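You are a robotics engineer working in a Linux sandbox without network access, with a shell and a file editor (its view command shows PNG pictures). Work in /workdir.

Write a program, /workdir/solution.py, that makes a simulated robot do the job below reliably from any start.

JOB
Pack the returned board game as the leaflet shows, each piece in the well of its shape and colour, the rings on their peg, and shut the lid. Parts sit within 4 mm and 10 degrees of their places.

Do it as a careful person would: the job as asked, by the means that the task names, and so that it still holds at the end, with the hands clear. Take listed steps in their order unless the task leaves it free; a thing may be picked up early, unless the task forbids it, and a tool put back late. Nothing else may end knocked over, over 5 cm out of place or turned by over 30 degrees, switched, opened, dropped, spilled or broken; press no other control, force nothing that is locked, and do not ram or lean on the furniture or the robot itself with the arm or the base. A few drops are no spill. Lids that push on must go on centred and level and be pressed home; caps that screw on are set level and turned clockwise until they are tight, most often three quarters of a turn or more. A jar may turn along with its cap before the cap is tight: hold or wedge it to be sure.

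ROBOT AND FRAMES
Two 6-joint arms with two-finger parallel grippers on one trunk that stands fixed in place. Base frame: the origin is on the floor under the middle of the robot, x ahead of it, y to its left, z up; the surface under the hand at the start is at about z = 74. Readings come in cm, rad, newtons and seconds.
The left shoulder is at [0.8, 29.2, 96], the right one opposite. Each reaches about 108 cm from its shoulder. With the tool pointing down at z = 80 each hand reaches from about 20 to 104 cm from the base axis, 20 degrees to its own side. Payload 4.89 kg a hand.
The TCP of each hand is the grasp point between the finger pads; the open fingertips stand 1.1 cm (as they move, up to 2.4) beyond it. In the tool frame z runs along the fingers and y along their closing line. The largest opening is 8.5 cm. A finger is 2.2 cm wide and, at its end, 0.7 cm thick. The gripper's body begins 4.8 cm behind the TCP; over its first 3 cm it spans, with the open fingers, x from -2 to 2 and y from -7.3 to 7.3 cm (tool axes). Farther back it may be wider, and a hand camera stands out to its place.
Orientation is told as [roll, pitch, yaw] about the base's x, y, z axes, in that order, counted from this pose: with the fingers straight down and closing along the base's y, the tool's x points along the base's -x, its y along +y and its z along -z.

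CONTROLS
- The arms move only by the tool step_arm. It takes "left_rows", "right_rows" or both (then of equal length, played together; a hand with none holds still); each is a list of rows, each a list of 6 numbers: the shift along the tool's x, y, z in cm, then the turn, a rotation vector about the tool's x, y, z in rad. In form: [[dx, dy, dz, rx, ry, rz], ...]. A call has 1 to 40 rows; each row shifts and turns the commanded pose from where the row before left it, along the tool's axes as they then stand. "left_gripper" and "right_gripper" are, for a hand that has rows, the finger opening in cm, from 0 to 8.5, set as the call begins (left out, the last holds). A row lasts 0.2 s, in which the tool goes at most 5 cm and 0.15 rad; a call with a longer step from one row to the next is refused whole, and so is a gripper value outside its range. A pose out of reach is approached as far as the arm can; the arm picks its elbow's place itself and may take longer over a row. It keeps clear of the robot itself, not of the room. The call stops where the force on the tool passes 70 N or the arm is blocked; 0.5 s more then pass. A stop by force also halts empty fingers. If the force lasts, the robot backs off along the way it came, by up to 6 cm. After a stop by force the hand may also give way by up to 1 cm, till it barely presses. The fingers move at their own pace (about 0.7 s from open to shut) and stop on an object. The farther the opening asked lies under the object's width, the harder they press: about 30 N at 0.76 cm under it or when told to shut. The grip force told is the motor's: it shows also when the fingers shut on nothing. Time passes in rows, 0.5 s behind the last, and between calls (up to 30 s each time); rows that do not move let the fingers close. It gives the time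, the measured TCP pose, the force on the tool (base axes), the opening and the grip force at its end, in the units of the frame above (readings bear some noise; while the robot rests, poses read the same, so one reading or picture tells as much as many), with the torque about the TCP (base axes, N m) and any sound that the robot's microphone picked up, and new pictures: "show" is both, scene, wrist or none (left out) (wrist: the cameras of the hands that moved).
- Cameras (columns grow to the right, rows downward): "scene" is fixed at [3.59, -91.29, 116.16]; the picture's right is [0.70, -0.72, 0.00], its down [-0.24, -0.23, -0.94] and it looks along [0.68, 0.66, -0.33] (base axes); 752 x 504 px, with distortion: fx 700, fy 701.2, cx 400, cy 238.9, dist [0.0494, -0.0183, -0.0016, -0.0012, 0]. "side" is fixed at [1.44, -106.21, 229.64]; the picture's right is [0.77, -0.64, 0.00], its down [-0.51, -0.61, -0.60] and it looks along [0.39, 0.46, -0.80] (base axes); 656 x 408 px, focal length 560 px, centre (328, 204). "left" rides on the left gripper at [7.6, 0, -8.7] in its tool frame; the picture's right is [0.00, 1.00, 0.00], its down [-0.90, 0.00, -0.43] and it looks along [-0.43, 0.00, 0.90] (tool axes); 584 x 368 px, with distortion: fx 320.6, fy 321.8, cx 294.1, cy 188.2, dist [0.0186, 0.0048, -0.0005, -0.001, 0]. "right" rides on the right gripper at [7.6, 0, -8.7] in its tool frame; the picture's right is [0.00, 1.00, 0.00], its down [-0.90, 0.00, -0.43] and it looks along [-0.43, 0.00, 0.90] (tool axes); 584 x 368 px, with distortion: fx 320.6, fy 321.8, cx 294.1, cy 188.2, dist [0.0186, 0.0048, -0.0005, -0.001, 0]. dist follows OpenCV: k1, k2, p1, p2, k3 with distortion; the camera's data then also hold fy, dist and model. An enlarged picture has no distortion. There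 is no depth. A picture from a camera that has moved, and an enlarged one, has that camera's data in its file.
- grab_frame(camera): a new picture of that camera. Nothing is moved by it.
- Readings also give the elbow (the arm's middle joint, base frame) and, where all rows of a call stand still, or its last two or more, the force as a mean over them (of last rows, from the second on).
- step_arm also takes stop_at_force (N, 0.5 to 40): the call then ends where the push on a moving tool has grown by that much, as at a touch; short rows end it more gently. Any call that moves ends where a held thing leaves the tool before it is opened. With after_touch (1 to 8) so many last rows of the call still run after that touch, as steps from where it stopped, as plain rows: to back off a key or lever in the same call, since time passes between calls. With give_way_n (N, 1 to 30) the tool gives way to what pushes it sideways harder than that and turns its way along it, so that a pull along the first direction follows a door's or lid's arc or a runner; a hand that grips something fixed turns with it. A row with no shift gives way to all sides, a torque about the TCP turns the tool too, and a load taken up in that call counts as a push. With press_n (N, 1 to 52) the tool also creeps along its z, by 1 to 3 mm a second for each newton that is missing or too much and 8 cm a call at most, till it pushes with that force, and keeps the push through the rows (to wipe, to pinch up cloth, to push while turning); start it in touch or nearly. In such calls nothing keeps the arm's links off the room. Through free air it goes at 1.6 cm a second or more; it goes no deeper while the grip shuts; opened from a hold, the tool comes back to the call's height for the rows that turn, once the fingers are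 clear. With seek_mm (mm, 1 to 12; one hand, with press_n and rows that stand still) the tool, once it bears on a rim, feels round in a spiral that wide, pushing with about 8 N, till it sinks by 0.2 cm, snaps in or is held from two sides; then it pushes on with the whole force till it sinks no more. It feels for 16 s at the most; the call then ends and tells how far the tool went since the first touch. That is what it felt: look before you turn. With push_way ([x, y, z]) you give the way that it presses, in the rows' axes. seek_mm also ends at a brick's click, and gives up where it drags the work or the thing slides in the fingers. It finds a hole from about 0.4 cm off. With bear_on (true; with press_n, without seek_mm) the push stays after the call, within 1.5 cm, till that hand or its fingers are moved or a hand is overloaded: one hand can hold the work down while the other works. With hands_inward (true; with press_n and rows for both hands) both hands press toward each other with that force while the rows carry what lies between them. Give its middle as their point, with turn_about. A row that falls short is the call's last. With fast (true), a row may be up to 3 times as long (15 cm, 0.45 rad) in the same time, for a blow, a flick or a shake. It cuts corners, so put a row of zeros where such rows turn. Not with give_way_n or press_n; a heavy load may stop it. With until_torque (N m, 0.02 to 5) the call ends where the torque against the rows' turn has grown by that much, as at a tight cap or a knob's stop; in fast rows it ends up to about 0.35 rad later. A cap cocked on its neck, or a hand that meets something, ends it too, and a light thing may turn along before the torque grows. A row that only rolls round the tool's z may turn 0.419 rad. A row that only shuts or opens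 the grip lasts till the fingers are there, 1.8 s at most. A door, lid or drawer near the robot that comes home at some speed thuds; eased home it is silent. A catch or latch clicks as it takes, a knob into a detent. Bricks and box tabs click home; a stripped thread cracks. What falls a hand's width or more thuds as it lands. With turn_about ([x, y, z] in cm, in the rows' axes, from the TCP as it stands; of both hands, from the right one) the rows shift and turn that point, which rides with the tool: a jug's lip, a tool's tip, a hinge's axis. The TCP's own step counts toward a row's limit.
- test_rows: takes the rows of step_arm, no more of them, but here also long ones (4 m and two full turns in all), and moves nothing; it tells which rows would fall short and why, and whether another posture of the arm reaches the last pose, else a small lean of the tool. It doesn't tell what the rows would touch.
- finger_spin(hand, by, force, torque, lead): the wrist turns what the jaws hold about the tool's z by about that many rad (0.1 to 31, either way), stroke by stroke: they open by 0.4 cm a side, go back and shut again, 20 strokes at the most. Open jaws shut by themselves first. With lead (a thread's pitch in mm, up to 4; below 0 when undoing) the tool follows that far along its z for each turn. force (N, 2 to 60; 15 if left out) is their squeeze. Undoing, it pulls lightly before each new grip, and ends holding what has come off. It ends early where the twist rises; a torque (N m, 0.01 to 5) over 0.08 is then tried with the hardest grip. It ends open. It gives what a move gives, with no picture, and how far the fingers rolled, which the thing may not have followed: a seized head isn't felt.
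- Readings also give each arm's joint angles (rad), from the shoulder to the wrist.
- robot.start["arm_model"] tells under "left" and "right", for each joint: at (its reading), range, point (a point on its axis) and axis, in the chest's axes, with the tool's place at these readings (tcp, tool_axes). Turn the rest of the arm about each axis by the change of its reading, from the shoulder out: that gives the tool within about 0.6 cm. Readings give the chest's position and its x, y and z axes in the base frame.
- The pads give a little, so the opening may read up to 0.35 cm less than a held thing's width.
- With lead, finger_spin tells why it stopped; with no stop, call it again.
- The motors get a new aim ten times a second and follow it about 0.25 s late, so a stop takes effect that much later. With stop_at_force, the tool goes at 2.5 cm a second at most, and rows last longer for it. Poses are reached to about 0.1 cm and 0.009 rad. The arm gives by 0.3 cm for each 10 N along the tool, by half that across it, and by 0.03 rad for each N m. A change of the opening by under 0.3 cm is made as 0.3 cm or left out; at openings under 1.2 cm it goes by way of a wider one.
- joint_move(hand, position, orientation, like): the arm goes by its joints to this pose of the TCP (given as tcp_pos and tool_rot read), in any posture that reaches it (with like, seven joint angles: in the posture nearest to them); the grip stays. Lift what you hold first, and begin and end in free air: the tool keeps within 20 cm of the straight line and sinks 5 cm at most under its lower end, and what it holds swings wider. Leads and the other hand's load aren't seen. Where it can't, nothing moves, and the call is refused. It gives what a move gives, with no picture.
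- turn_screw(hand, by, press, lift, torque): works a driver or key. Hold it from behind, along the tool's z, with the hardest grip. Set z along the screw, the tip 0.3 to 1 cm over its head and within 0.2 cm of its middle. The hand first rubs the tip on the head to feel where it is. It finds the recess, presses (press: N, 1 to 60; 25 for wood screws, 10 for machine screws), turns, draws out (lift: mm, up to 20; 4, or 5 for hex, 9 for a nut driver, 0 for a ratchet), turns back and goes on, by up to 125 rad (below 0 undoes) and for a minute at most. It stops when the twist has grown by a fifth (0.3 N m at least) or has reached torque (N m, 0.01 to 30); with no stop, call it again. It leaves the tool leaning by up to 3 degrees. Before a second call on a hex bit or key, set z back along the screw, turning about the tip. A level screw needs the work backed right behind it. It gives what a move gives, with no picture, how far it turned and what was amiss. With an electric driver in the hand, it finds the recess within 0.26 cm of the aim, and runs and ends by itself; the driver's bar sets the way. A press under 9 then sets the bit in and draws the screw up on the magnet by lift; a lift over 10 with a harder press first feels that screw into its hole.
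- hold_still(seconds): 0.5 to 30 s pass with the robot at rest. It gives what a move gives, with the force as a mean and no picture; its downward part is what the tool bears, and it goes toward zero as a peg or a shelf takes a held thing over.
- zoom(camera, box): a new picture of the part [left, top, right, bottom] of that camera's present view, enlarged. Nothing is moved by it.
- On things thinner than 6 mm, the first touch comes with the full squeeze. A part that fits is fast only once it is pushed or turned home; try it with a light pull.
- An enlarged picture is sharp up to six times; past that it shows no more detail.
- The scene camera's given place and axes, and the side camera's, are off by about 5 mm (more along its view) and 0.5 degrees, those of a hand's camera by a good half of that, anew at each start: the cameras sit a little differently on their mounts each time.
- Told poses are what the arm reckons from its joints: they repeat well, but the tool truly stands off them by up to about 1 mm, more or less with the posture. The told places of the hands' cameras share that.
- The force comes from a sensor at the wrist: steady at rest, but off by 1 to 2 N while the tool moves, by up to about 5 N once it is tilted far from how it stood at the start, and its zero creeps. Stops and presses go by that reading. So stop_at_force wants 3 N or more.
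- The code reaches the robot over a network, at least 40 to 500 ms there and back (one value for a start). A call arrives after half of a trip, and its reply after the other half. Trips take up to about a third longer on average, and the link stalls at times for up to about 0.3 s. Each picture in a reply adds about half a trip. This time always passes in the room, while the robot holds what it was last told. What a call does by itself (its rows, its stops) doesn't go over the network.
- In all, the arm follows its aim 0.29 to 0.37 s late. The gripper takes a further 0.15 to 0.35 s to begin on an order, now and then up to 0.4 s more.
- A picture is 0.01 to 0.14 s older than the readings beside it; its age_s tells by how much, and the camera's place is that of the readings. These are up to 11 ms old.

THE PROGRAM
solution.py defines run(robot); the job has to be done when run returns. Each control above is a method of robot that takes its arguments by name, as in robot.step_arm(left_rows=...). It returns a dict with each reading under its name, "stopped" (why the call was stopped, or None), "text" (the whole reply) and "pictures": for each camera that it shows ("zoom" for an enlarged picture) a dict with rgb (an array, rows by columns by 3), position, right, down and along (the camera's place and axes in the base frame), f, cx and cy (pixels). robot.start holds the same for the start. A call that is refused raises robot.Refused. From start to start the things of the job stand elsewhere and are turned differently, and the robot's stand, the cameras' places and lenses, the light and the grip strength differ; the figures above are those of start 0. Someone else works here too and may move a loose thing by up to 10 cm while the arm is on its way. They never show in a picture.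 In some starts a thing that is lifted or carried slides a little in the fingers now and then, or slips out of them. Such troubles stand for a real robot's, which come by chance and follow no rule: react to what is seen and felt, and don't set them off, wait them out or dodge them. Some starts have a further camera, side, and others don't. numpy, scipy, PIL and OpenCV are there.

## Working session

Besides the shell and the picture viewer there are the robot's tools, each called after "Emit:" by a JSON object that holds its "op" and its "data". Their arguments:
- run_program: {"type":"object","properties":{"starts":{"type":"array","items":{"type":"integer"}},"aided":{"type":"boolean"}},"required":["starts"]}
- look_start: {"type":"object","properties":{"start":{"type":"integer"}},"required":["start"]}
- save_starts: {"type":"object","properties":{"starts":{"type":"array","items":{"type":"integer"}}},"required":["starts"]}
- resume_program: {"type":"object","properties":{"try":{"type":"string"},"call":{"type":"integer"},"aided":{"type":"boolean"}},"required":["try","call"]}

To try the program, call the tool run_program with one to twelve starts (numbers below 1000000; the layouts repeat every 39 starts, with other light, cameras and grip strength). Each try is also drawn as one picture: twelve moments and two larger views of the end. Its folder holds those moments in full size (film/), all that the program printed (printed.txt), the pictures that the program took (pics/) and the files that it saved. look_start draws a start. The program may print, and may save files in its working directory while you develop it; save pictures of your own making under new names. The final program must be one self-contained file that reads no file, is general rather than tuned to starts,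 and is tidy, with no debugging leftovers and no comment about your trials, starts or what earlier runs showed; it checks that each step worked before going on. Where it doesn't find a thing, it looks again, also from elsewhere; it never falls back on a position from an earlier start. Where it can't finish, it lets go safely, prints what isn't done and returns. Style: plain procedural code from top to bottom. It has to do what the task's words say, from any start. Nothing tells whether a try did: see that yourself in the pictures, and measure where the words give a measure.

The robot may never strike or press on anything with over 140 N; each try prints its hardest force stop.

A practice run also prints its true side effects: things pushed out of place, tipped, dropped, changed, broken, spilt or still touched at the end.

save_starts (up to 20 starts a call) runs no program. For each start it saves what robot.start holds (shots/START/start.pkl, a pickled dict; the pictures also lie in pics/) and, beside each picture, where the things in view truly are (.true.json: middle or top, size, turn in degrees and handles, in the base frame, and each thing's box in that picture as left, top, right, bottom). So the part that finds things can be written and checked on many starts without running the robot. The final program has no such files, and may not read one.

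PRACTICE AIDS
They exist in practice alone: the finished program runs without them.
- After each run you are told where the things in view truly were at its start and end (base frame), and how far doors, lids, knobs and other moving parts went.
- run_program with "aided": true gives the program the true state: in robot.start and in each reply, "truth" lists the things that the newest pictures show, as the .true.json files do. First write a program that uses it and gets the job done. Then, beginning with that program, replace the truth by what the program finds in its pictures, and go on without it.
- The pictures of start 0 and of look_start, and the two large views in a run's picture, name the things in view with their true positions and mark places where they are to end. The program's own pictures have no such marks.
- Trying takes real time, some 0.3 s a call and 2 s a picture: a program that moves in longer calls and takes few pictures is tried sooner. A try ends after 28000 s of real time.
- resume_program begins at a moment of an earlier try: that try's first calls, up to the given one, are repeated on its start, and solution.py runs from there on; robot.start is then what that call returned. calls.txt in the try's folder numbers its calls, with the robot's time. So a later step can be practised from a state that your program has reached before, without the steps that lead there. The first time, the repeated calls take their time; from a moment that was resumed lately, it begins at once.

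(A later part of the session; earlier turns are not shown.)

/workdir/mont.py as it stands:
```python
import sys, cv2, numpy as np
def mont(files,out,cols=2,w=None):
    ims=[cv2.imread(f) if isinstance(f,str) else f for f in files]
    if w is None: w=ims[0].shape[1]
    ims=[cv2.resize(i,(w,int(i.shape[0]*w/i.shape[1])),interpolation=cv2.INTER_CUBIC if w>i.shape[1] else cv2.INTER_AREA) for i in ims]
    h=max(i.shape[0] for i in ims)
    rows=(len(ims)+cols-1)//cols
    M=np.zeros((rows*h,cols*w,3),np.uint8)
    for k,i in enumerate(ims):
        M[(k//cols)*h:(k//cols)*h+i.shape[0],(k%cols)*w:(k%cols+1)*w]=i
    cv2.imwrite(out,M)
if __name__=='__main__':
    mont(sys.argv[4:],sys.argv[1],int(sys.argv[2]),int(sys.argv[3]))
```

View /workdir/v/a.png

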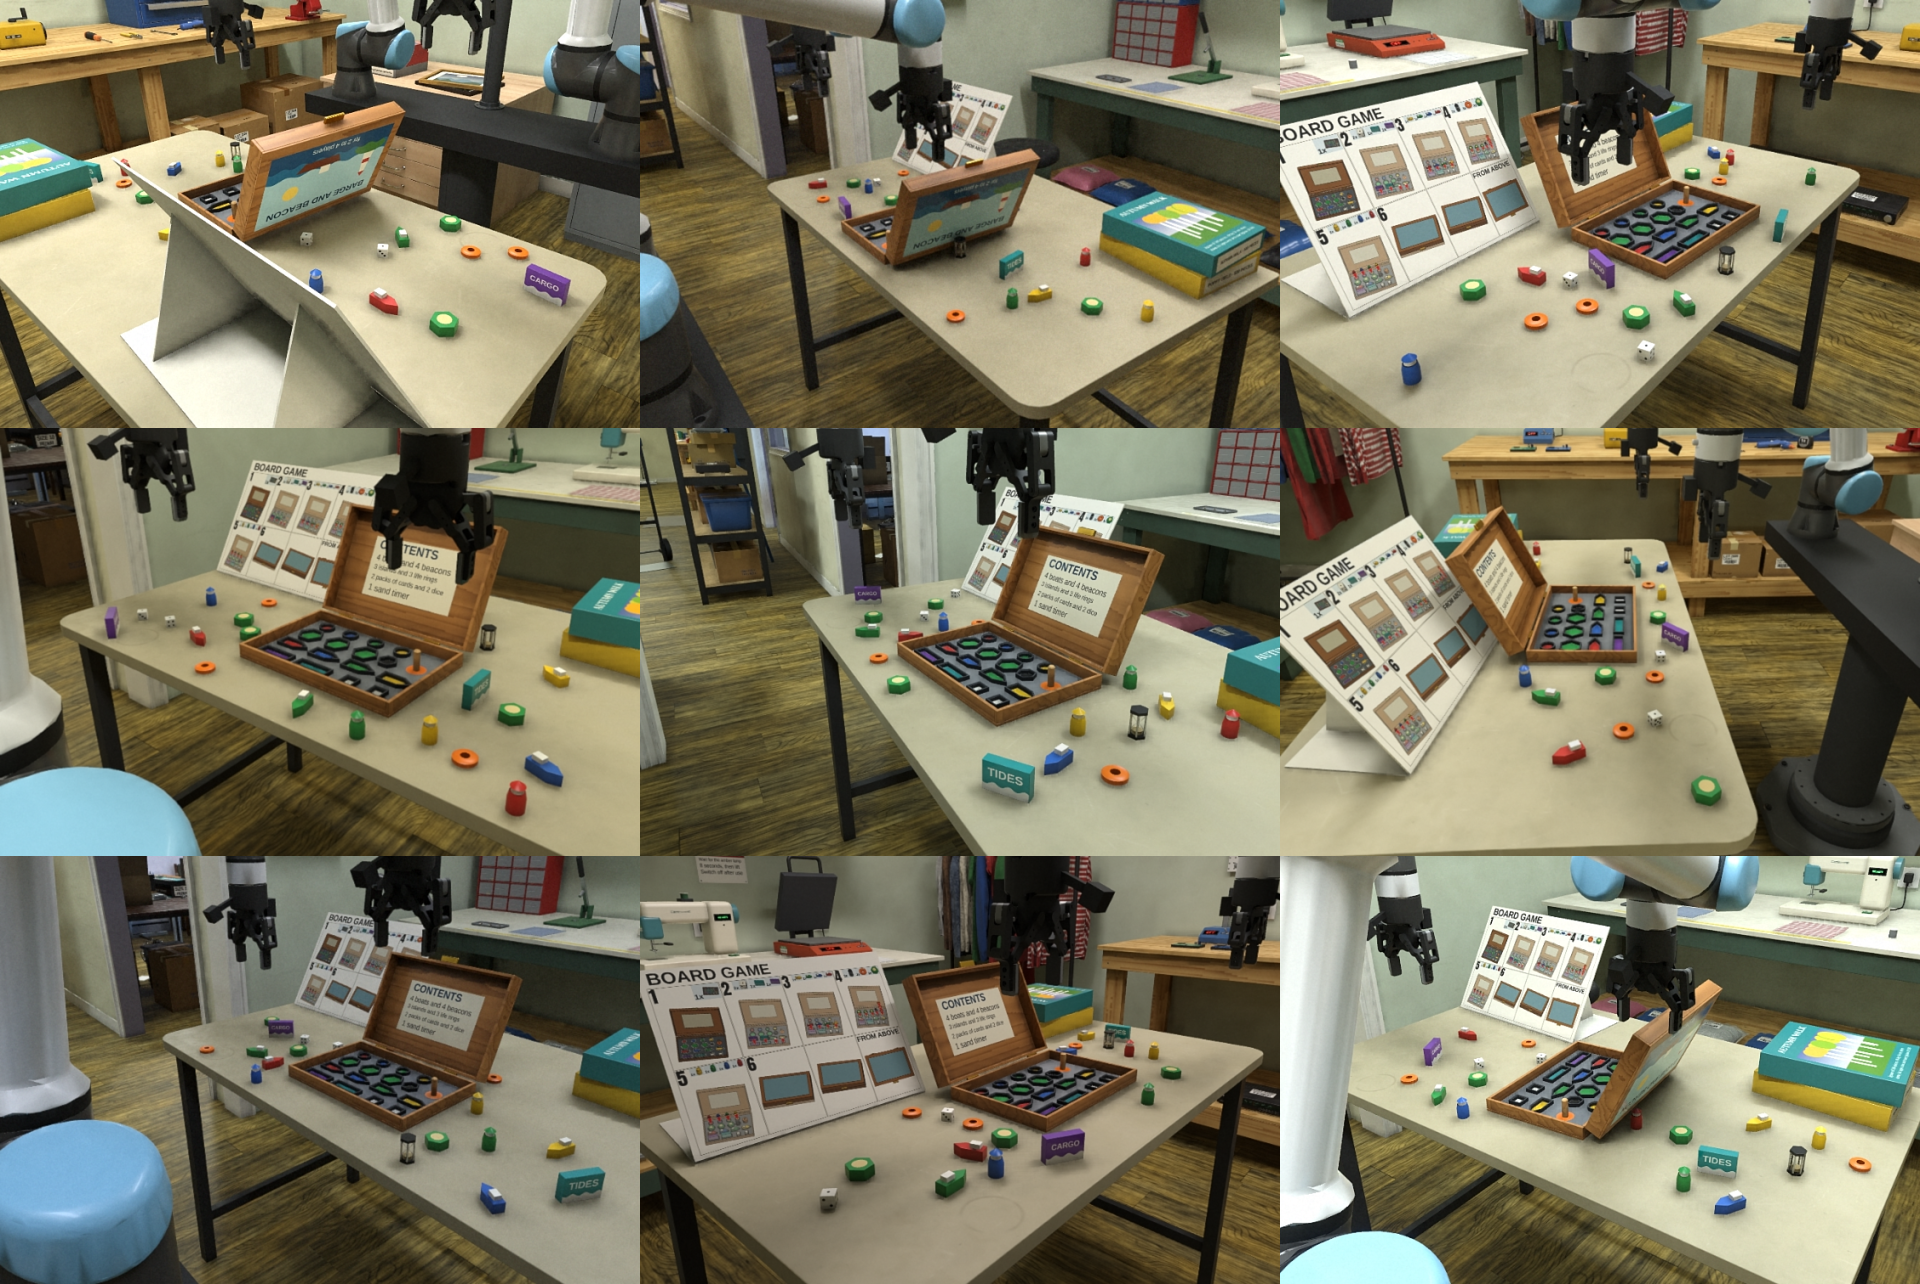

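View /workdir/v/b.png

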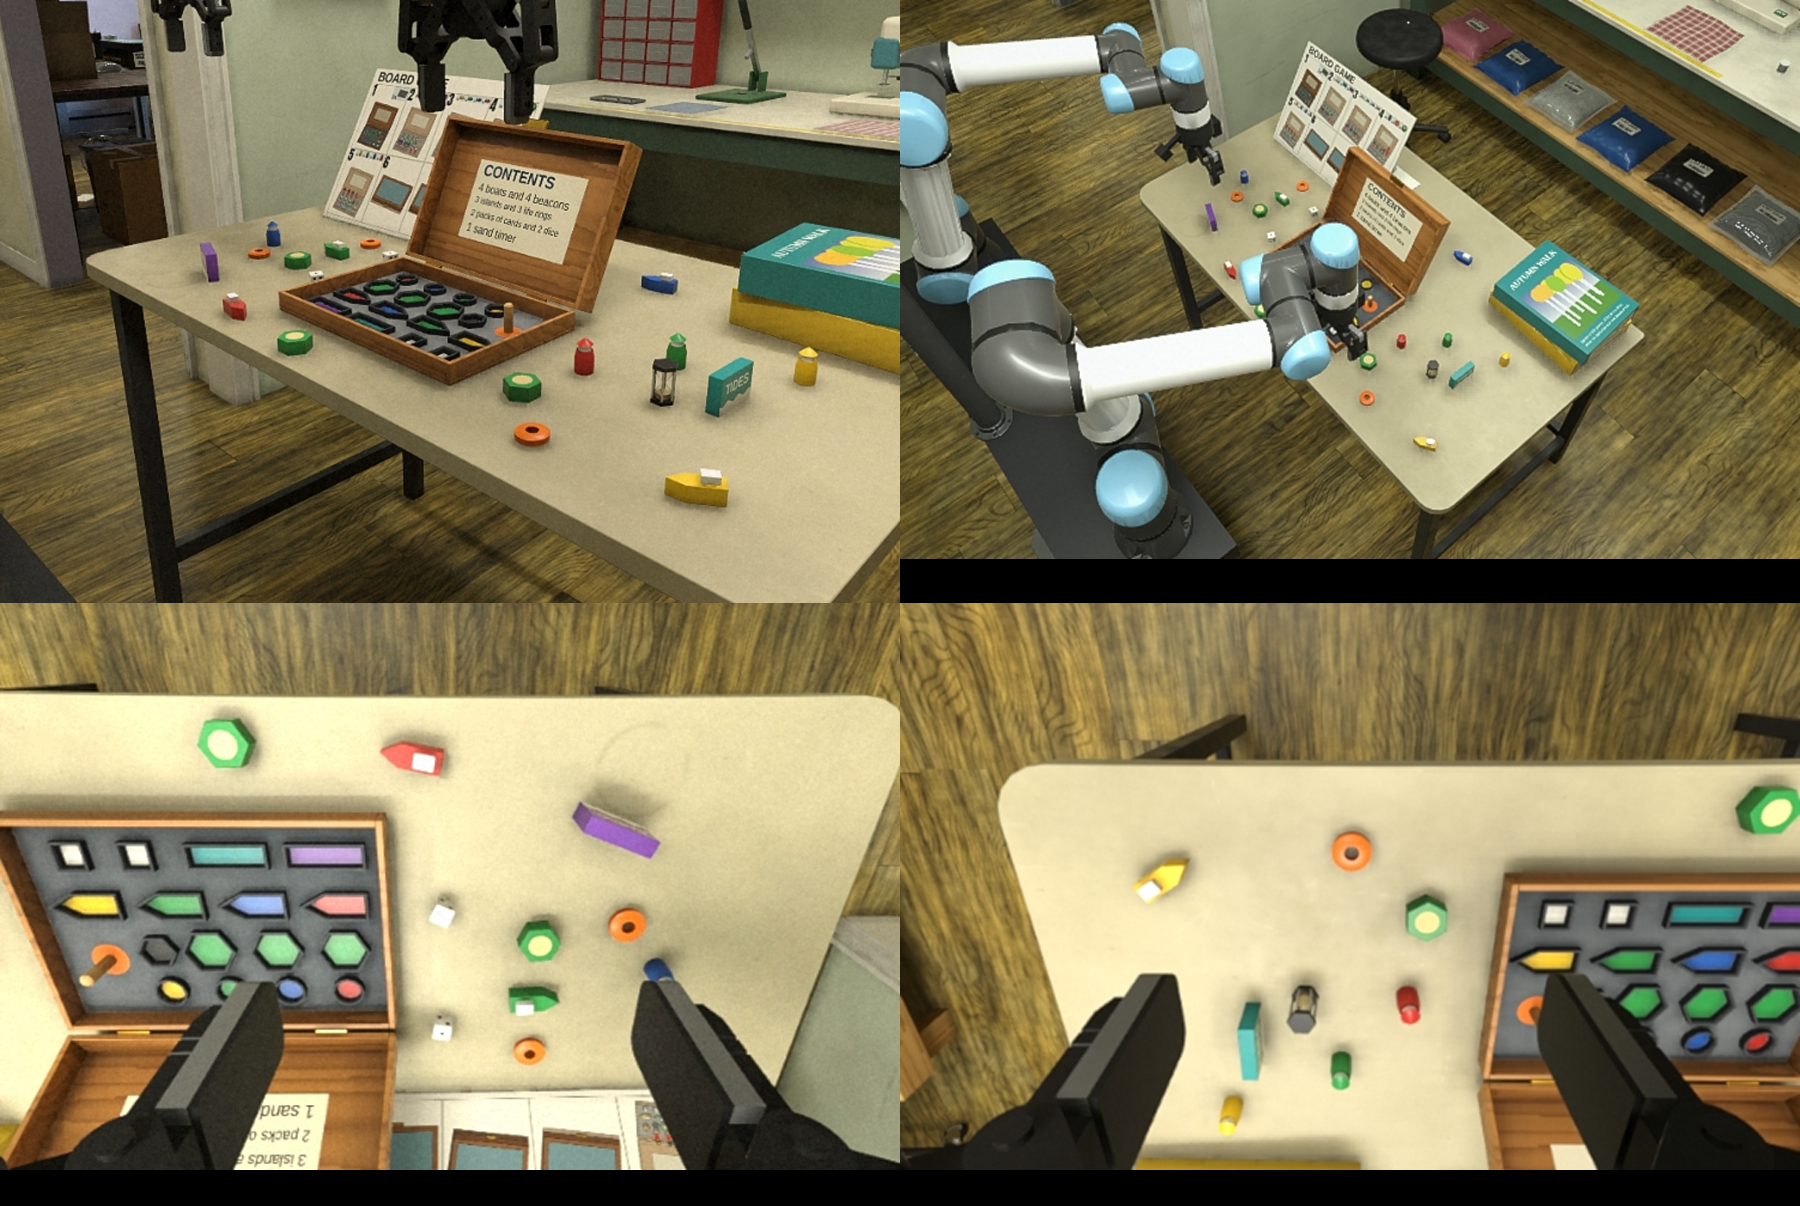

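```bash
cd /workdir; cat > stats.py <<'E'
import json,glob,pickle,numpy as np
for s in range(39):
    T={}
    for f in glob.glob(f'shots/{s}/pics/*.true.json'):
        for t in json.load(open(f))['things']:
            T[(t['name'],tuple(t['centre']))]=t
    d=pickle.load(open(f'shots/{s}/start.pkl','rb'))
    c=[t for t in T.values() if 'case' in t['name']][0]
    P=np.array([t['centre'] for t in T.values() if 'case' not in t['name']])
    print(s,len(T),c['centre'],c['size'],c['yaw'],c['foot_top_z'],'x',P[:,0].min(),P[:,0].max(),'y',P[:,1].min(),P[:,1].max(),list(d['pictures']),d['left_tcp_pos'],d['right_tcp_pos'],d['chest position'],d['pictures']['left']['rgb'].shape,d['pictures']['left']['f'])
    names=set(t['name'] for t in T.values())
    if s==0: N=names
    if names-N: print('   new',names-N); N|=names
E
python3 stats.py
```

```text
0 16 [71.5, -15.0, 76.2] [33.2, 22.2, 4.4] -90.0 [74.0, 78.4] x 54.5 103.5 y -61.8 24.6 ['scene', 'right', 'left', 'side'] [55.55, 7.61, 108.46] [50.48, -45.06, 106.93] [0.01, -0.01, 96.0] (368, 584, 3) 320.6
1 16 [70.2, -11.0, 76.2] [33.2, 22.2, 4.4] -6.0 [74.0, 78.4] x 55.8 94.5 y -51.5 49.3 ['scene', 'right', 'left', 'side'] [55.64, 22.74, 108.8] [63.82, -28.91, 100.86] [-0.01, 0.02, 95.99] (368, 584, 3) 320.6
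2 16 [72.3, -0.2, 76.2] [33.2, 22.2, 4.4] 180.0 [74.0, 78.4] x 56.3 97.4 y -51.1 42.8 ['scene', 'right', 'left', 'side'] [56.25, 18.85, 107.93] [56.62, -28.37, 104.99] [0.02, 0.03, 95.99] (368, 584, 3) 320.6
3 16 [77.7, -13.3, 76.2] [33.2, 22.2, 4.4] -94.0 [74.0, 78.4] x 59.0 104.0 y -57.5 26.4 ['scene', 'right', 'left', 'side'] [67.52, 21.02, 99.82] [58.97, -34.48, 99.03] [0.01, -0.01, 96.01] (368, 584, 3) 320.6
4 16 [73.5, -5.7, 76.2] [33.2, 22.2, 4.4] -91.0 [74.0, 78.4] x 55.4 94.0 y -45.4 40.9 ['scene', 'right', 'left', 'side'] [53.7, 16.09, 101.78] [57.19, -30.05, 100.43] [-0.0, 0.01, 96.0] (368, 584, 3) 320.6
5 16 [73.9, -5.6, 76.2] [33.2, 22.2, 4.4] -84.0 [74.0, 78.4] x 56.1 90.4 y -41.3 45.0 ['scene', 'right', 'left', 'side'] [54.54, 12.8, 100.89] [60.5, -32.34, 106.57] [0.01, -0.01, 96.01] (368, 584, 3) 320.6
6 16 [75.2, 6.2, 76.2] [33.2, 22.2, 4.4] -93.0 [74.0, 78.4] x 54.0 91.0 y -33.6 57.8 ['scene', 'right', 'left', 'side'] [51.98, 21.04, 98.14] [61.4, -20.31, 98.47] [-0.01, 0.0, 96.01] (368, 584, 3) 320.6
7 16 [73.1, -5.1, 76.2] [33.2, 22.2, 4.4] -89.0 [74.0, 78.4] x 55.5 92.9 y -51.3 42.4 ['scene', 'right', 'left', 'side'] [58.87, 18.04, 98.94] [58.61, -23.94, 108.25] [-0.02, 0.01, 95.99] (368, 584, 3) 320.6
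8 16 [81.2, -6.0, 76.2] [33.2, 22.2, 4.4] -90.0 [74.0, 78.4] x 63.1 95.0 y -48.2 46.0 ['scene', 'right', 'left', 'side'] [63.81, 24.01, 101.74] [56.62, -35.54, 98.95] [-0.01, -0.0, 96.03] (368, 584, 3) 320.6
9 16 [79.1, -3.9, 76.2] [33.2, 22.2, 4.4] -175.0 [74.0, 78.4] x 57.3 90.4 y -59.8 46.6 ['scene', 'right', 'left', 'side'] [62.38, 24.02, 98.41] [66.9, -27.53, 98.98] [-0.01, 0.0, 95.99] (368, 584, 3) 320.6
10 16 [75.7, 3.9, 76.2] [33.2, 22.2, 4.4] -90.0 [74.0, 78.4] x 55.2 94.1 y -33.1 56.0 ['scene', 'right', 'left', 'side'] [61.44, 37.85, 103.7] [66.67, -26.92, 104.45] [0.01, 0.0, 96.0] (368, 584, 3) 320.6
11 16 [91.0, -12.7, 76.2] [33.2, 22.2, 4.4] 175.0 [74.0, 78.4] x 65.6 103.3 y -64.2 40.2 ['scene', 'right', 'left', 'side'] [68.03, 16.54, 100.69] [52.55, -38.03, 105.91] [0.01, -0.01, 95.99] (368, 584, 3) 320.6
12 16 [76.5, 0.0, 76.2] [33.2, 22.2, 4.4] -90.0 [74.0, 78.4] x 65.7 94.1 y -45.4 49.4 ['scene', 'right', 'left', 'side'] [50.92, 23.48, 100.93] [53.82, -15.67, 104.48] [0.0, 0.01, 96.01] (368, 584, 3) 320.6
13 16 [75.4, -5.5, 76.2] [33.2, 22.2, 4.4] -95.0 [74.0, 78.4] x 56.0 92.4 y -49.4 46.5 ['scene', 'right', 'left', 'side'] [65.63, 30.55, 107.57] [62.31, -32.62, 100.99] [-0.01, -0.01, 95.98] (368, 584, 3) 320.6
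14 16 [75.6, 8.0, 76.2] [33.2, 22.2, 4.4] -98.0 [74.0, 78.4] x 55.7 94.6 y -37.3 53.7 ['scene', 'right', 'left', 'side'] [65.34, 41.07, 101.63] [57.2, -21.83, 99.03] [0.03, 0.01, 95.98] (368, 584, 3) 320.6
15 16 [71.7, -5.3, 76.2] [33.2, 22.2, 4.4] -90.0 [74.0, 78.4] x 53.8 87.9 y -53.4 46.9 ['scene', 'right', 'left', 'side'] [55.85, 25.42, 108.01] [65.72, -40.95, 101.31] [-0.02, 0.0, 96.0] (368, 584, 3) 320.6
16 16 [82.2, 1.1, 76.2] [33.2, 22.2, 4.4] -106.0 [74.0, 78.4] x 55.8 86.9 y -34.2 55.8 ['scene', 'right', 'left', 'side'] [59.71, 26.26, 108.53] [61.05, -29.72, 103.98] [-0.0, 0.01, 96.01] (368, 584, 3) 320.6
17 16 [70.8, 0.3, 76.2] [33.2, 22.2, 4.4] -91.0 [74.0, 78.4] x 60.6 95.9 y -41.3 48.6 ['scene', 'right', 'left', 'side'] [56.48, 18.45, 107.8] [70.31, -32.3, 101.44] [0.0, -0.01, 95.99] (368, 584, 3) 320.6
18 16 [74.6, -6.0, 76.2] [33.2, 22.2, 4.4] -83.0 [74.0, 78.4] x 62.4 98.2 y -54.5 41.9 ['scene', 'right', 'left', 'side'] [51.95, 21.08, 102.94] [62.67, -29.83, 99.07] [0.0, -0.01, 96.0] (368, 584, 3) 320.6
19 16 [73.7, 5.8, 76.2] [33.2, 22.2, 4.4] -84.0 [74.0, 78.4] x 54.1 87.5 y -31.7 50.9 ['scene', 'right', 'left', 'side'] [59.61, 34.79, 100.8] [53.65, -16.13, 100.89] [-0.01, -0.01, 96.01] (368, 584, 3) 320.6
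20 16 [72.8, -4.2, 76.2] [33.2, 22.2, 4.4] -82.0 [74.0, 78.4] x 57.1 87.9 y -58.0 49.2 ['scene', 'right', 'left', 'side'] [51.99, 20.92, 108.42] [67.63, -25.25, 102.42] [-0.0, -0.01, 96.0] (368, 584, 3) 320.6
21 16 [78.1, -5.5, 76.2] [33.2, 22.2, 4.4] -89.0 [74.0, 78.4] x 59.1 99.8 y -42.0 43.0 ['scene', 'right', 'left', 'side'] [52.57, 19.41, 107.3] [63.81, -32.79, 104.85] [0.02, 0.02, 96.01] (368, 584, 3) 320.6
22 16 [77.6, -2.6, 76.2] [33.2, 22.2, 4.4] -87.0 [74.0, 78.4] x 61.3 101.3 y -46.3 49.8 ['scene', 'right', 'left', 'side'] [66.27, 26.15, 105.1] [64.63, -34.59, 101.67] [0.0, 0.01, 96.0] (368, 584, 3) 320.6
23 16 [80.8, -0.6, 76.2] [33.2, 22.2, 4.4] -86.0 [74.0, 78.4] x 59.6 110.1 y -45.8 54.8 ['scene', 'right', 'left', 'side'] [54.57, 12.82, 107.79] [58.2, -33.91, 104.13] [-0.0, -0.0, 96.02] (368, 584, 3) 320.6
24 16 [73.0, 0.4, 76.2] [33.2, 22.2, 4.4] -92.0 [74.0, 78.4] x 54.2 96.1 y -42.4 54.0 ['scene', 'right', 'left', 'side'] [64.43, 21.9, 105.49] [57.06, -25.33, 107.21] [-0.01, -0.0, 96.02] (368, 584, 3) 320.6
25 16 [68.9, 5.7, 76.2] [33.2, 22.2, 4.4] -92.0 [74.0, 78.4] x 58.8 94.0 y -43.6 56.1 ['scene', 'right', 'left', 'side'] [59.78, 37.44, 106.82] [52.69, -19.14, 106.62] [0.0, 0.0, 96.01] (368, 584, 3) 320.6
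26 16 [79.1, -7.0, 76.2] [33.2, 22.2, 4.4] -89.0 [74.0, 78.4] x 63.9 93.4 y -48.3 37.6 ['scene', 'right', 'left', 'side'] [57.18, 18.98, 104.78] [63.42, -27.38, 102.32] [-0.02, 0.0, 96.0] (368, 584, 3) 320.6
27 16 [84.0, 1.1, 76.2] [33.2, 22.2, 4.4] -92.0 [74.0, 78.4] x 67.2 101.6 y -43.4 50.5 ['scene', 'right', 'left', 'side'] [53.21, 17.64, 100.61] [58.52, -18.11, 101.17] [0.02, 0.01, 96.0] (368, 584, 3) 320.6
28 16 [73.9, 2.2, 76.2] [33.2, 22.2, 4.4] -91.0 [74.0, 78.4] x 56.4 101.1 y -49.6 50.3 ['scene', 'right', 'left', 'side'] [59.21, 39.23, 107.79] [53.83, -15.78, 104.33] [0.02, 0.0, 95.99] (368, 584, 3) 320.6
29 16 [75.7, 5.5, 76.2] [33.2, 22.2, 4.4] -103.0 [74.0, 78.4] x 53.2 88.7 y -40.9 61.0 ['scene', 'right', 'left', 'side'] [65.2, 22.61, 106.5] [57.62, -28.43, 107.86] [-0.01, -0.0, 96.0] (368, 584, 3) 320.6
30 16 [71.5, -10.0, 76.2] [33.2, 22.2, 4.4] -90.0 [74.0, 78.4] x 54.5 90.9 y -56.2 34.4 ['scene', 'right', 'left', 'side'] [60.06, 13.63, 98.88] [64.93, -31.54, 104.34] [-0.0, 0.02, 96.01] (368, 584, 3) 320.6
31 16 [74.1, -8.4, 76.2] [33.2, 22.2, 4.4] -94.0 [74.0, 78.4] x 56.7 94.3 y -58.4 43.8 ['scene', 'right', 'left', 'side'] [53.22, 17.48, 100.29] [51.5, -22.16, 106.35] [-0.01, -0.03, 96.0] (368, 584, 3) 320.6
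32 16 [69.3, -9.4, 76.2] [33.2, 22.2, 4.4] -91.0 [74.0, 78.4] x 55.9 88.7 y -58.5 46.5 ['scene', 'right', 'left', 'side'] [52.1, 20.69, 100.73] [52.22, -20.43, 105.52] [0.0, -0.01, 95.99] (368, 584, 3) 320.6
33 16 [81.5, 5.0, 76.2] [33.2, 22.2, 4.4] -90.0 [74.0, 78.4] x 65.5 101.3 y -44.4 59.6 ['scene', 'right', 'left', 'side'] [56.61, 21.25, 98.95] [55.91, -25.24, 98.28] [-0.02, -0.02, 96.0] (368, 584, 3) 320.6
34 16 [82.6, -17.5, 76.2] [33.2, 22.2, 4.4] 91.0 [74.0, 78.4] x 58.3 92.7 y -63.3 39.0 ['scene', 'right', 'left', 'side'] [54.27, 14.05, 103.8] [54.61, -31.08, 98.99] [-0.01, 0.01, 95.99] (368, 584, 3) 320.6
35 16 [73.7, 4.7, 76.2] [33.2, 22.2, 4.4] -95.0 [74.0, 78.4] x 56.0 93.1 y -31.6 51.4 ['scene', 'right', 'left', 'side'] [57.66, 26.2, 99.79] [60.78, -24.79, 104.03] [0.01, 0.0, 95.99] (368, 584, 3) 320.6
36 16 [79.1, -2.8, 76.2] [33.2, 22.2, 4.4] -90.0 [74.0, 78.4] x 60.9 95.3 y -48.2 44.0 ['scene', 'right', 'left', 'side'] [54.03, 14.98, 108.23] [67.36, -35.79, 107.27] [0.0, 0.01, 96.01] (368, 584, 3) 320.6
37 16 [68.2, -6.7, 76.2] [33.2, 22.2, 4.4] -90.0 [74.0, 78.4] x 60.6 94.5 y -58.8 47.2 ['scene', 'right', 'left', 'side'] [52.36, 20.1, 105.91] [66.08, -34.86, 105.73] [-0.01, 0.0, 96.0] (368, 584, 3) 320.6
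38 16 [82.7, -6.7, 76.2] [33.2, 22.2, 4.4] 88.0 [74.0, 78.4] x 59.1 94.3 y -46.9 36.3 ['scene', 'right', 'left', 'side'] [61.35, 22.5, 101.47] [53.61, -36.25, 108.56] [0.01, 0.01, 95.99] (368, 584, 3) 320.6
```

```bash
cd /workdir; python3 mont.py v/a.png 3 656 shots/{1,2,9,11,16,23,29,34,38}/pics/000_side.png;  python3 mont.py v/b.png 3 640 shots/{1,2,11,34,38,23}/pics/000_{left,right}.png
```

```text
(no output)
```

View /workdir/v/a.png

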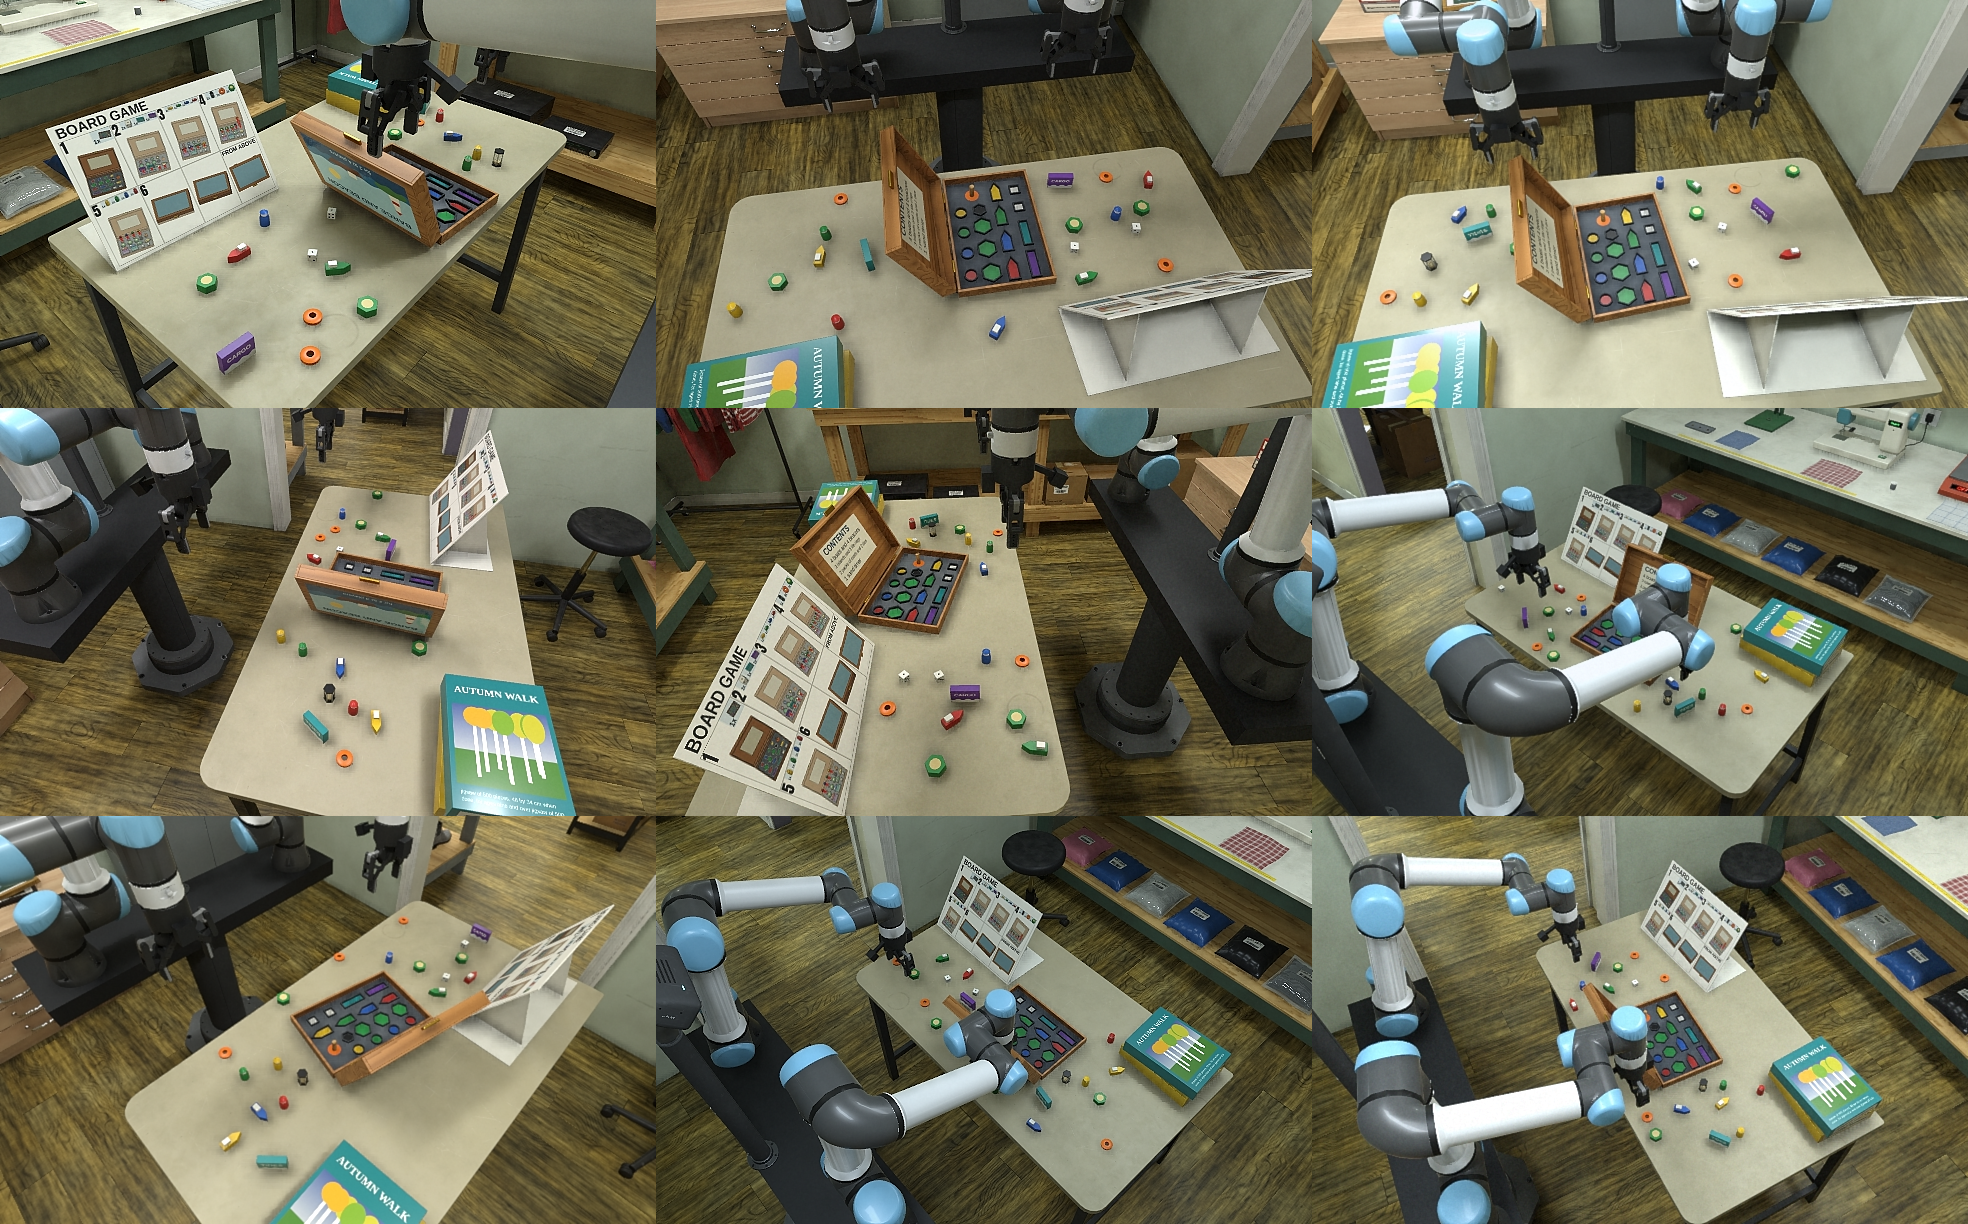

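View /workdir/v/b.png

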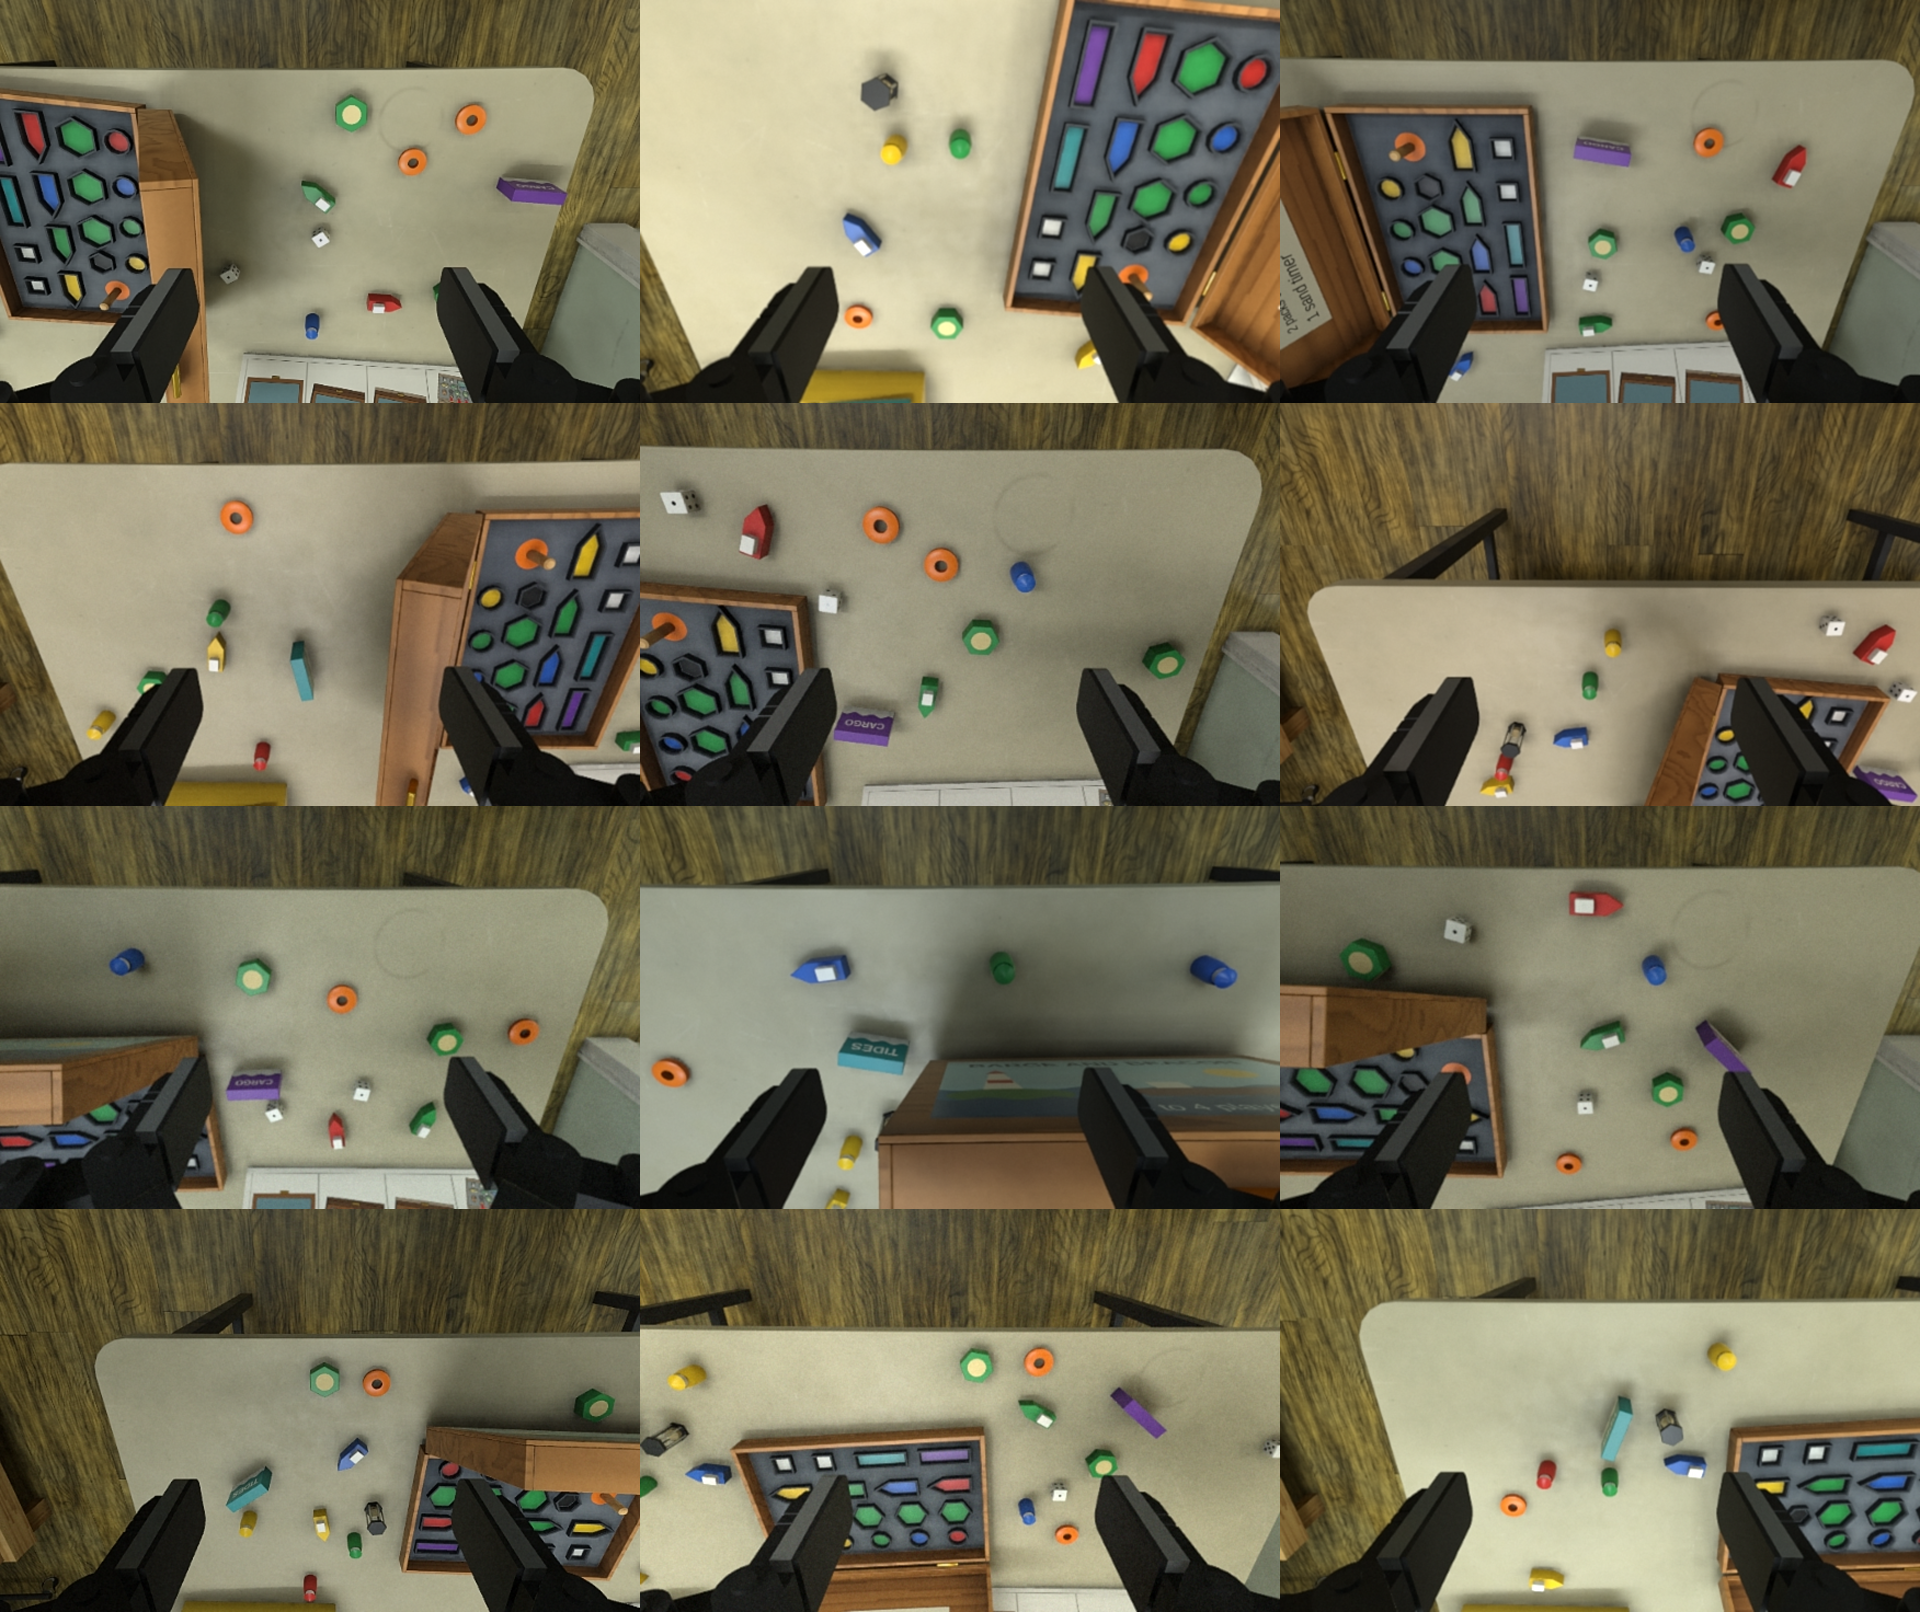

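```bash
cd /workdir; cat > solution.py <<'E'
import numpy as np, cv2, pickle
from scipy.spatial.transform import Rotation as Rot
R0=np.diag([-1.,1.,-1.])
def rot(rpy): return Rot.from_euler('xyz',rpy).as_matrix()@R0
def run(robot):
    st={'r':robot.start}
    def move(h,p,R,**k):
        r=st['r']; p0=np.array(r[h+'_tcp_pos']); Ra=rot(r[h+'_tool_rot'])
        rv=Rot.from_matrix(Ra.T@R).as_rotvec()
        n=int(max(np.linalg.norm(p-p0)/4,np.linalg.norm(rv)/0.14))+1
        rows=[];Rc=Ra
        for i in range(n):
            rows.append(list(Rc.T@(p-p0)/n)+list(rv/n)); Rc=Rc@Rot.from_rotvec(rv/n).as_matrix()
        st['r']=robot.step_arm(**{h+'_rows':rows},**k); print(st['r']['text']); return st['r']
    out=[]
    def keep(r):
        out.append(r); print({k:(v if k!='pictures' else {c:{a:(b.shape if a=='rgb' else b) for a,b in p.items()} for c,p in v.items()}) for k,v in r.items() if k!='truth'})
    print(robot.start.get('truth'))
    print([a for a in dir(robot) if not a.startswith('_')])
    keep(move('left',np.array([72,22,105.]),rot([0,-0.55,0]),show='wrist'))
    keep(robot.zoom(camera='left',box=[146,20,438,204]))
    keep(robot.zoom(camera='left',box=[100,50,300,176]))
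    keep(robot.zoom(camera='left',box=[280,50,480,176]))
    keep(move('left',np.array([55,22,108.]),rot([0,0,0])))
    keep(move('right',np.array([66,-15,100.]),rot([0,0.2,0]),show='wrist'))
    keep(robot.zoom(camera='right',box=[100,0,484,242]))
    pickle.dump(out,open('out.pkl','wb'))
E
```

```text
(no output)
```

Emit:
{"op": "run_program", "data": {"starts": [0], "aided": true}}

```text
start 0: the program ran to its end; ended at 8 s after 7 calls; force stops 0; side effects: none; picture: runs/003_start0/film.png
truly, at the start (base frame, cm): wooden game case middle [71.5, -15.0, 76.2], turned -90.0 degrees; purple card pack middle [61.4, 21.5, 76.1], turned 69.0 degrees; teal card pack middle [78.1, -55.4, 76.1], turned 179.0 degrees; white die middle [84.0, 6.4, 74.9], turned -100.0 degrees; white die middle [70.0, 6.5, 74.9], turned -115.0 degrees; red boat middle [55.5, 4.1, 75.3], turned -101.0 degrees; blue boat middle [103.5, -30.5, 75.3], turned 103.0 degrees; green boat middle [80.3, 16.1, 75.3], turned 93.0 degrees; yellow boat middle [60.6, -61.8, 75.3], turned 124.0 degrees; island tile middle [54.5, -10.8, 74.9], turned -28.0 degrees; island tile middle [64.7, -38.4, 74.9], turned -59.0 degrees; island tile middle [73.3, 16.1, 74.9], turned 96.0 degrees; life ring middle [87.8, 16.2, 74.5], turned -134.0 degrees; life ring middle [71.7, 24.6, 74.5], turned 10.0 degrees; life ring middle [58.3, -45.3, 74.5], turned 139.0 degrees; sand timer middle [74.0, -50.0, 76.2], turned -94.0 degrees
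truly, at the end (base frame, cm): wooden game case middle [71.5, -15.0, 76.2], turned -90.0 degrees; purple card pack middle [61.4, 21.5, 76.1], turned 69.0 degrees; teal card pack middle [78.1, -55.4, 76.1], turned 179.0 degrees; white die middle [84.0, 6.4, 74.9], turned -100.0 degrees; white die middle [70.0, 6.5, 74.9], turned -115.0 degrees; red boat middle [55.5, 4.1, 75.3], turned -101.0 degrees; blue boat middle [103.5, -30.5, 75.3], turned 103.0 degrees; green boat middle [80.3, 16.1, 75.3], turned 93.0 degrees; yellow boat middle [60.6, -61.8, 75.3], turned 124.0 degrees; island tile middle [54.5, -10.8, 74.9], turned -28.0 degrees; island tile middle [64.7, -38.4, 74.9], turned -59.0 degrees; island tile middle [73.3, 16.1, 74.9], turned 96.0 degrees; life ring middle [87.8, 16.2, 74.5], turned -134.0 degrees; life ring middle [71.7, 24.6, 74.5], turned 10.0 degrees; life ring middle [58.3, -45.3, 74.5], turned 139.0 degrees; sand timer middle [74.0, -50.0, 76.2], turned -94.0 degrees
0]
chest axes: [[1.0, 0.0002, 0.0], [-0.0002, 1.0, 0.0], [0.0, 0.0, 1.0]]
{'stopped': None, 'text': "time_s: 7.7\nleft_tcp_pos: [54.92, 21.94, 107.97]\nleft_tool_rot: [-0.002, -0.009, 0.002]\nleft_wrist_force: [-0.2, 0.2, -0.1]\nleft_moment: [-0.02, -0.02, -0.01]\nleft_opening: 8.52\nleft_gripper_force: 0.0\nleft_joint angles: [0.133, 0.054, 0.0, 1.679, 1.742, 1.571, 0.134]\nleft_elbow: [8.21, 41.0, 138.4]\nright_tcp_pos: [66.01, -14.97, 99.97]\nright_tool_rot: [-0.002, 0.204, 0.0]\nright_wrist_force: [-0.5, -0.8, 0.8]\nright_moment: [0.1, -0.1, -0.01]\nright_opening: 8.52\nright_gripper_force: 0.0\nright_joint angles: [0.204, 0.51, 0.0, 1.251, 1.562, 1.532, 0.199]\nright_elbow: [26.19, -37.11, 133.09]\nright joints allow a turn about the tool's z of: [2.793, -3.142]\nchest position: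 [0.01, -0.01, 96.0]\nchest axes: [[1.0, 0.0002, 0.0], [-0.0002, 1.0, 0.0], [0.0, 0.0, 1.0]]", 'time_s': 7.7, 'left_tcp_pos': [54.92, 21.94, 107.97], 'left_tool_rot': [-0.002, -0.009, 0.002], 'left_wrist_force': [-0.2, 0.2, -0.1], 'left_moment': [-0.02, -0.02, -0.01], 'left_opening': 8.52, 'left_gripper_force': 0.0, 'left_joint angles': [0.133, 0.054, 0.0, 1.679, 1.742, 1.571, 0.134], 'left_elbow': [8.21, 41.0, 138.4], 'right_tcp_pos': [66.01, -14.97, 99.97], 'right_tool_rot': [-0.002, 0.204, 0.0], 'right_wrist_force': [-0.5, -0.8, 0.8], 'right_moment': [0.1, -0.1, -0.01], 'right_opening': 8.52, 'right_gripper_force': 0.0, 'right_joint angles': [0.204, 0.51, 0.0, 1.251, 1.562, 1.532, 0.199], 'right_elbow': [26.19, -37.11, 133.09], "right joints allow a turn about the tool's z of": [2.793, -3.142], 'chest position': [0.01, -0.01, 96.0], 'chest axes': [[1.0, 0.0002, 0.0], [-0.0002, 1.0, 0.0], [0.0, 0.0, 1.0]], 'pictures': {'right': {'position': array([ 60.22, -15.  , 109.94]), 'right': array([-0.0013,  1.    , -0.0013]), 'down': array([0.9712, 0.0016, 0.2382]), 'along': array([ 2.382e-01, -9.000e-04, -9.713e-01]), 'f': 320.6, 'cx': 294.1, 'cy': 188.2, 'fy': 321.8, 'dist': array([ 0.0186,  0.0048, -0.0005, -0.001 ,  0.    ]), 'model': 'radial', 'age_s': 0.036, 'rgb': (368, 584, 3)}}}
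{'stopped': None, 'text': '1.53 times; it has an f, cx and cy of its own', '1.53 times; it has an f, cx and cy of its own': '', 'pictures': {'zoom': {'position': array([ 60.23, -15.04, 109.96]), 'right': array([-0.0015,  1.    ,  0.0011]), 'down': array([0.9709, 0.0012, 0.2395]), 'along': array([ 0.2395,  0.0014, -0.9709]), 'f': 491.3, 'cx': 294.5, 'cy': 285.6, 'age_s': 0.021, 'rgb': (372, 584, 3)}}}
```

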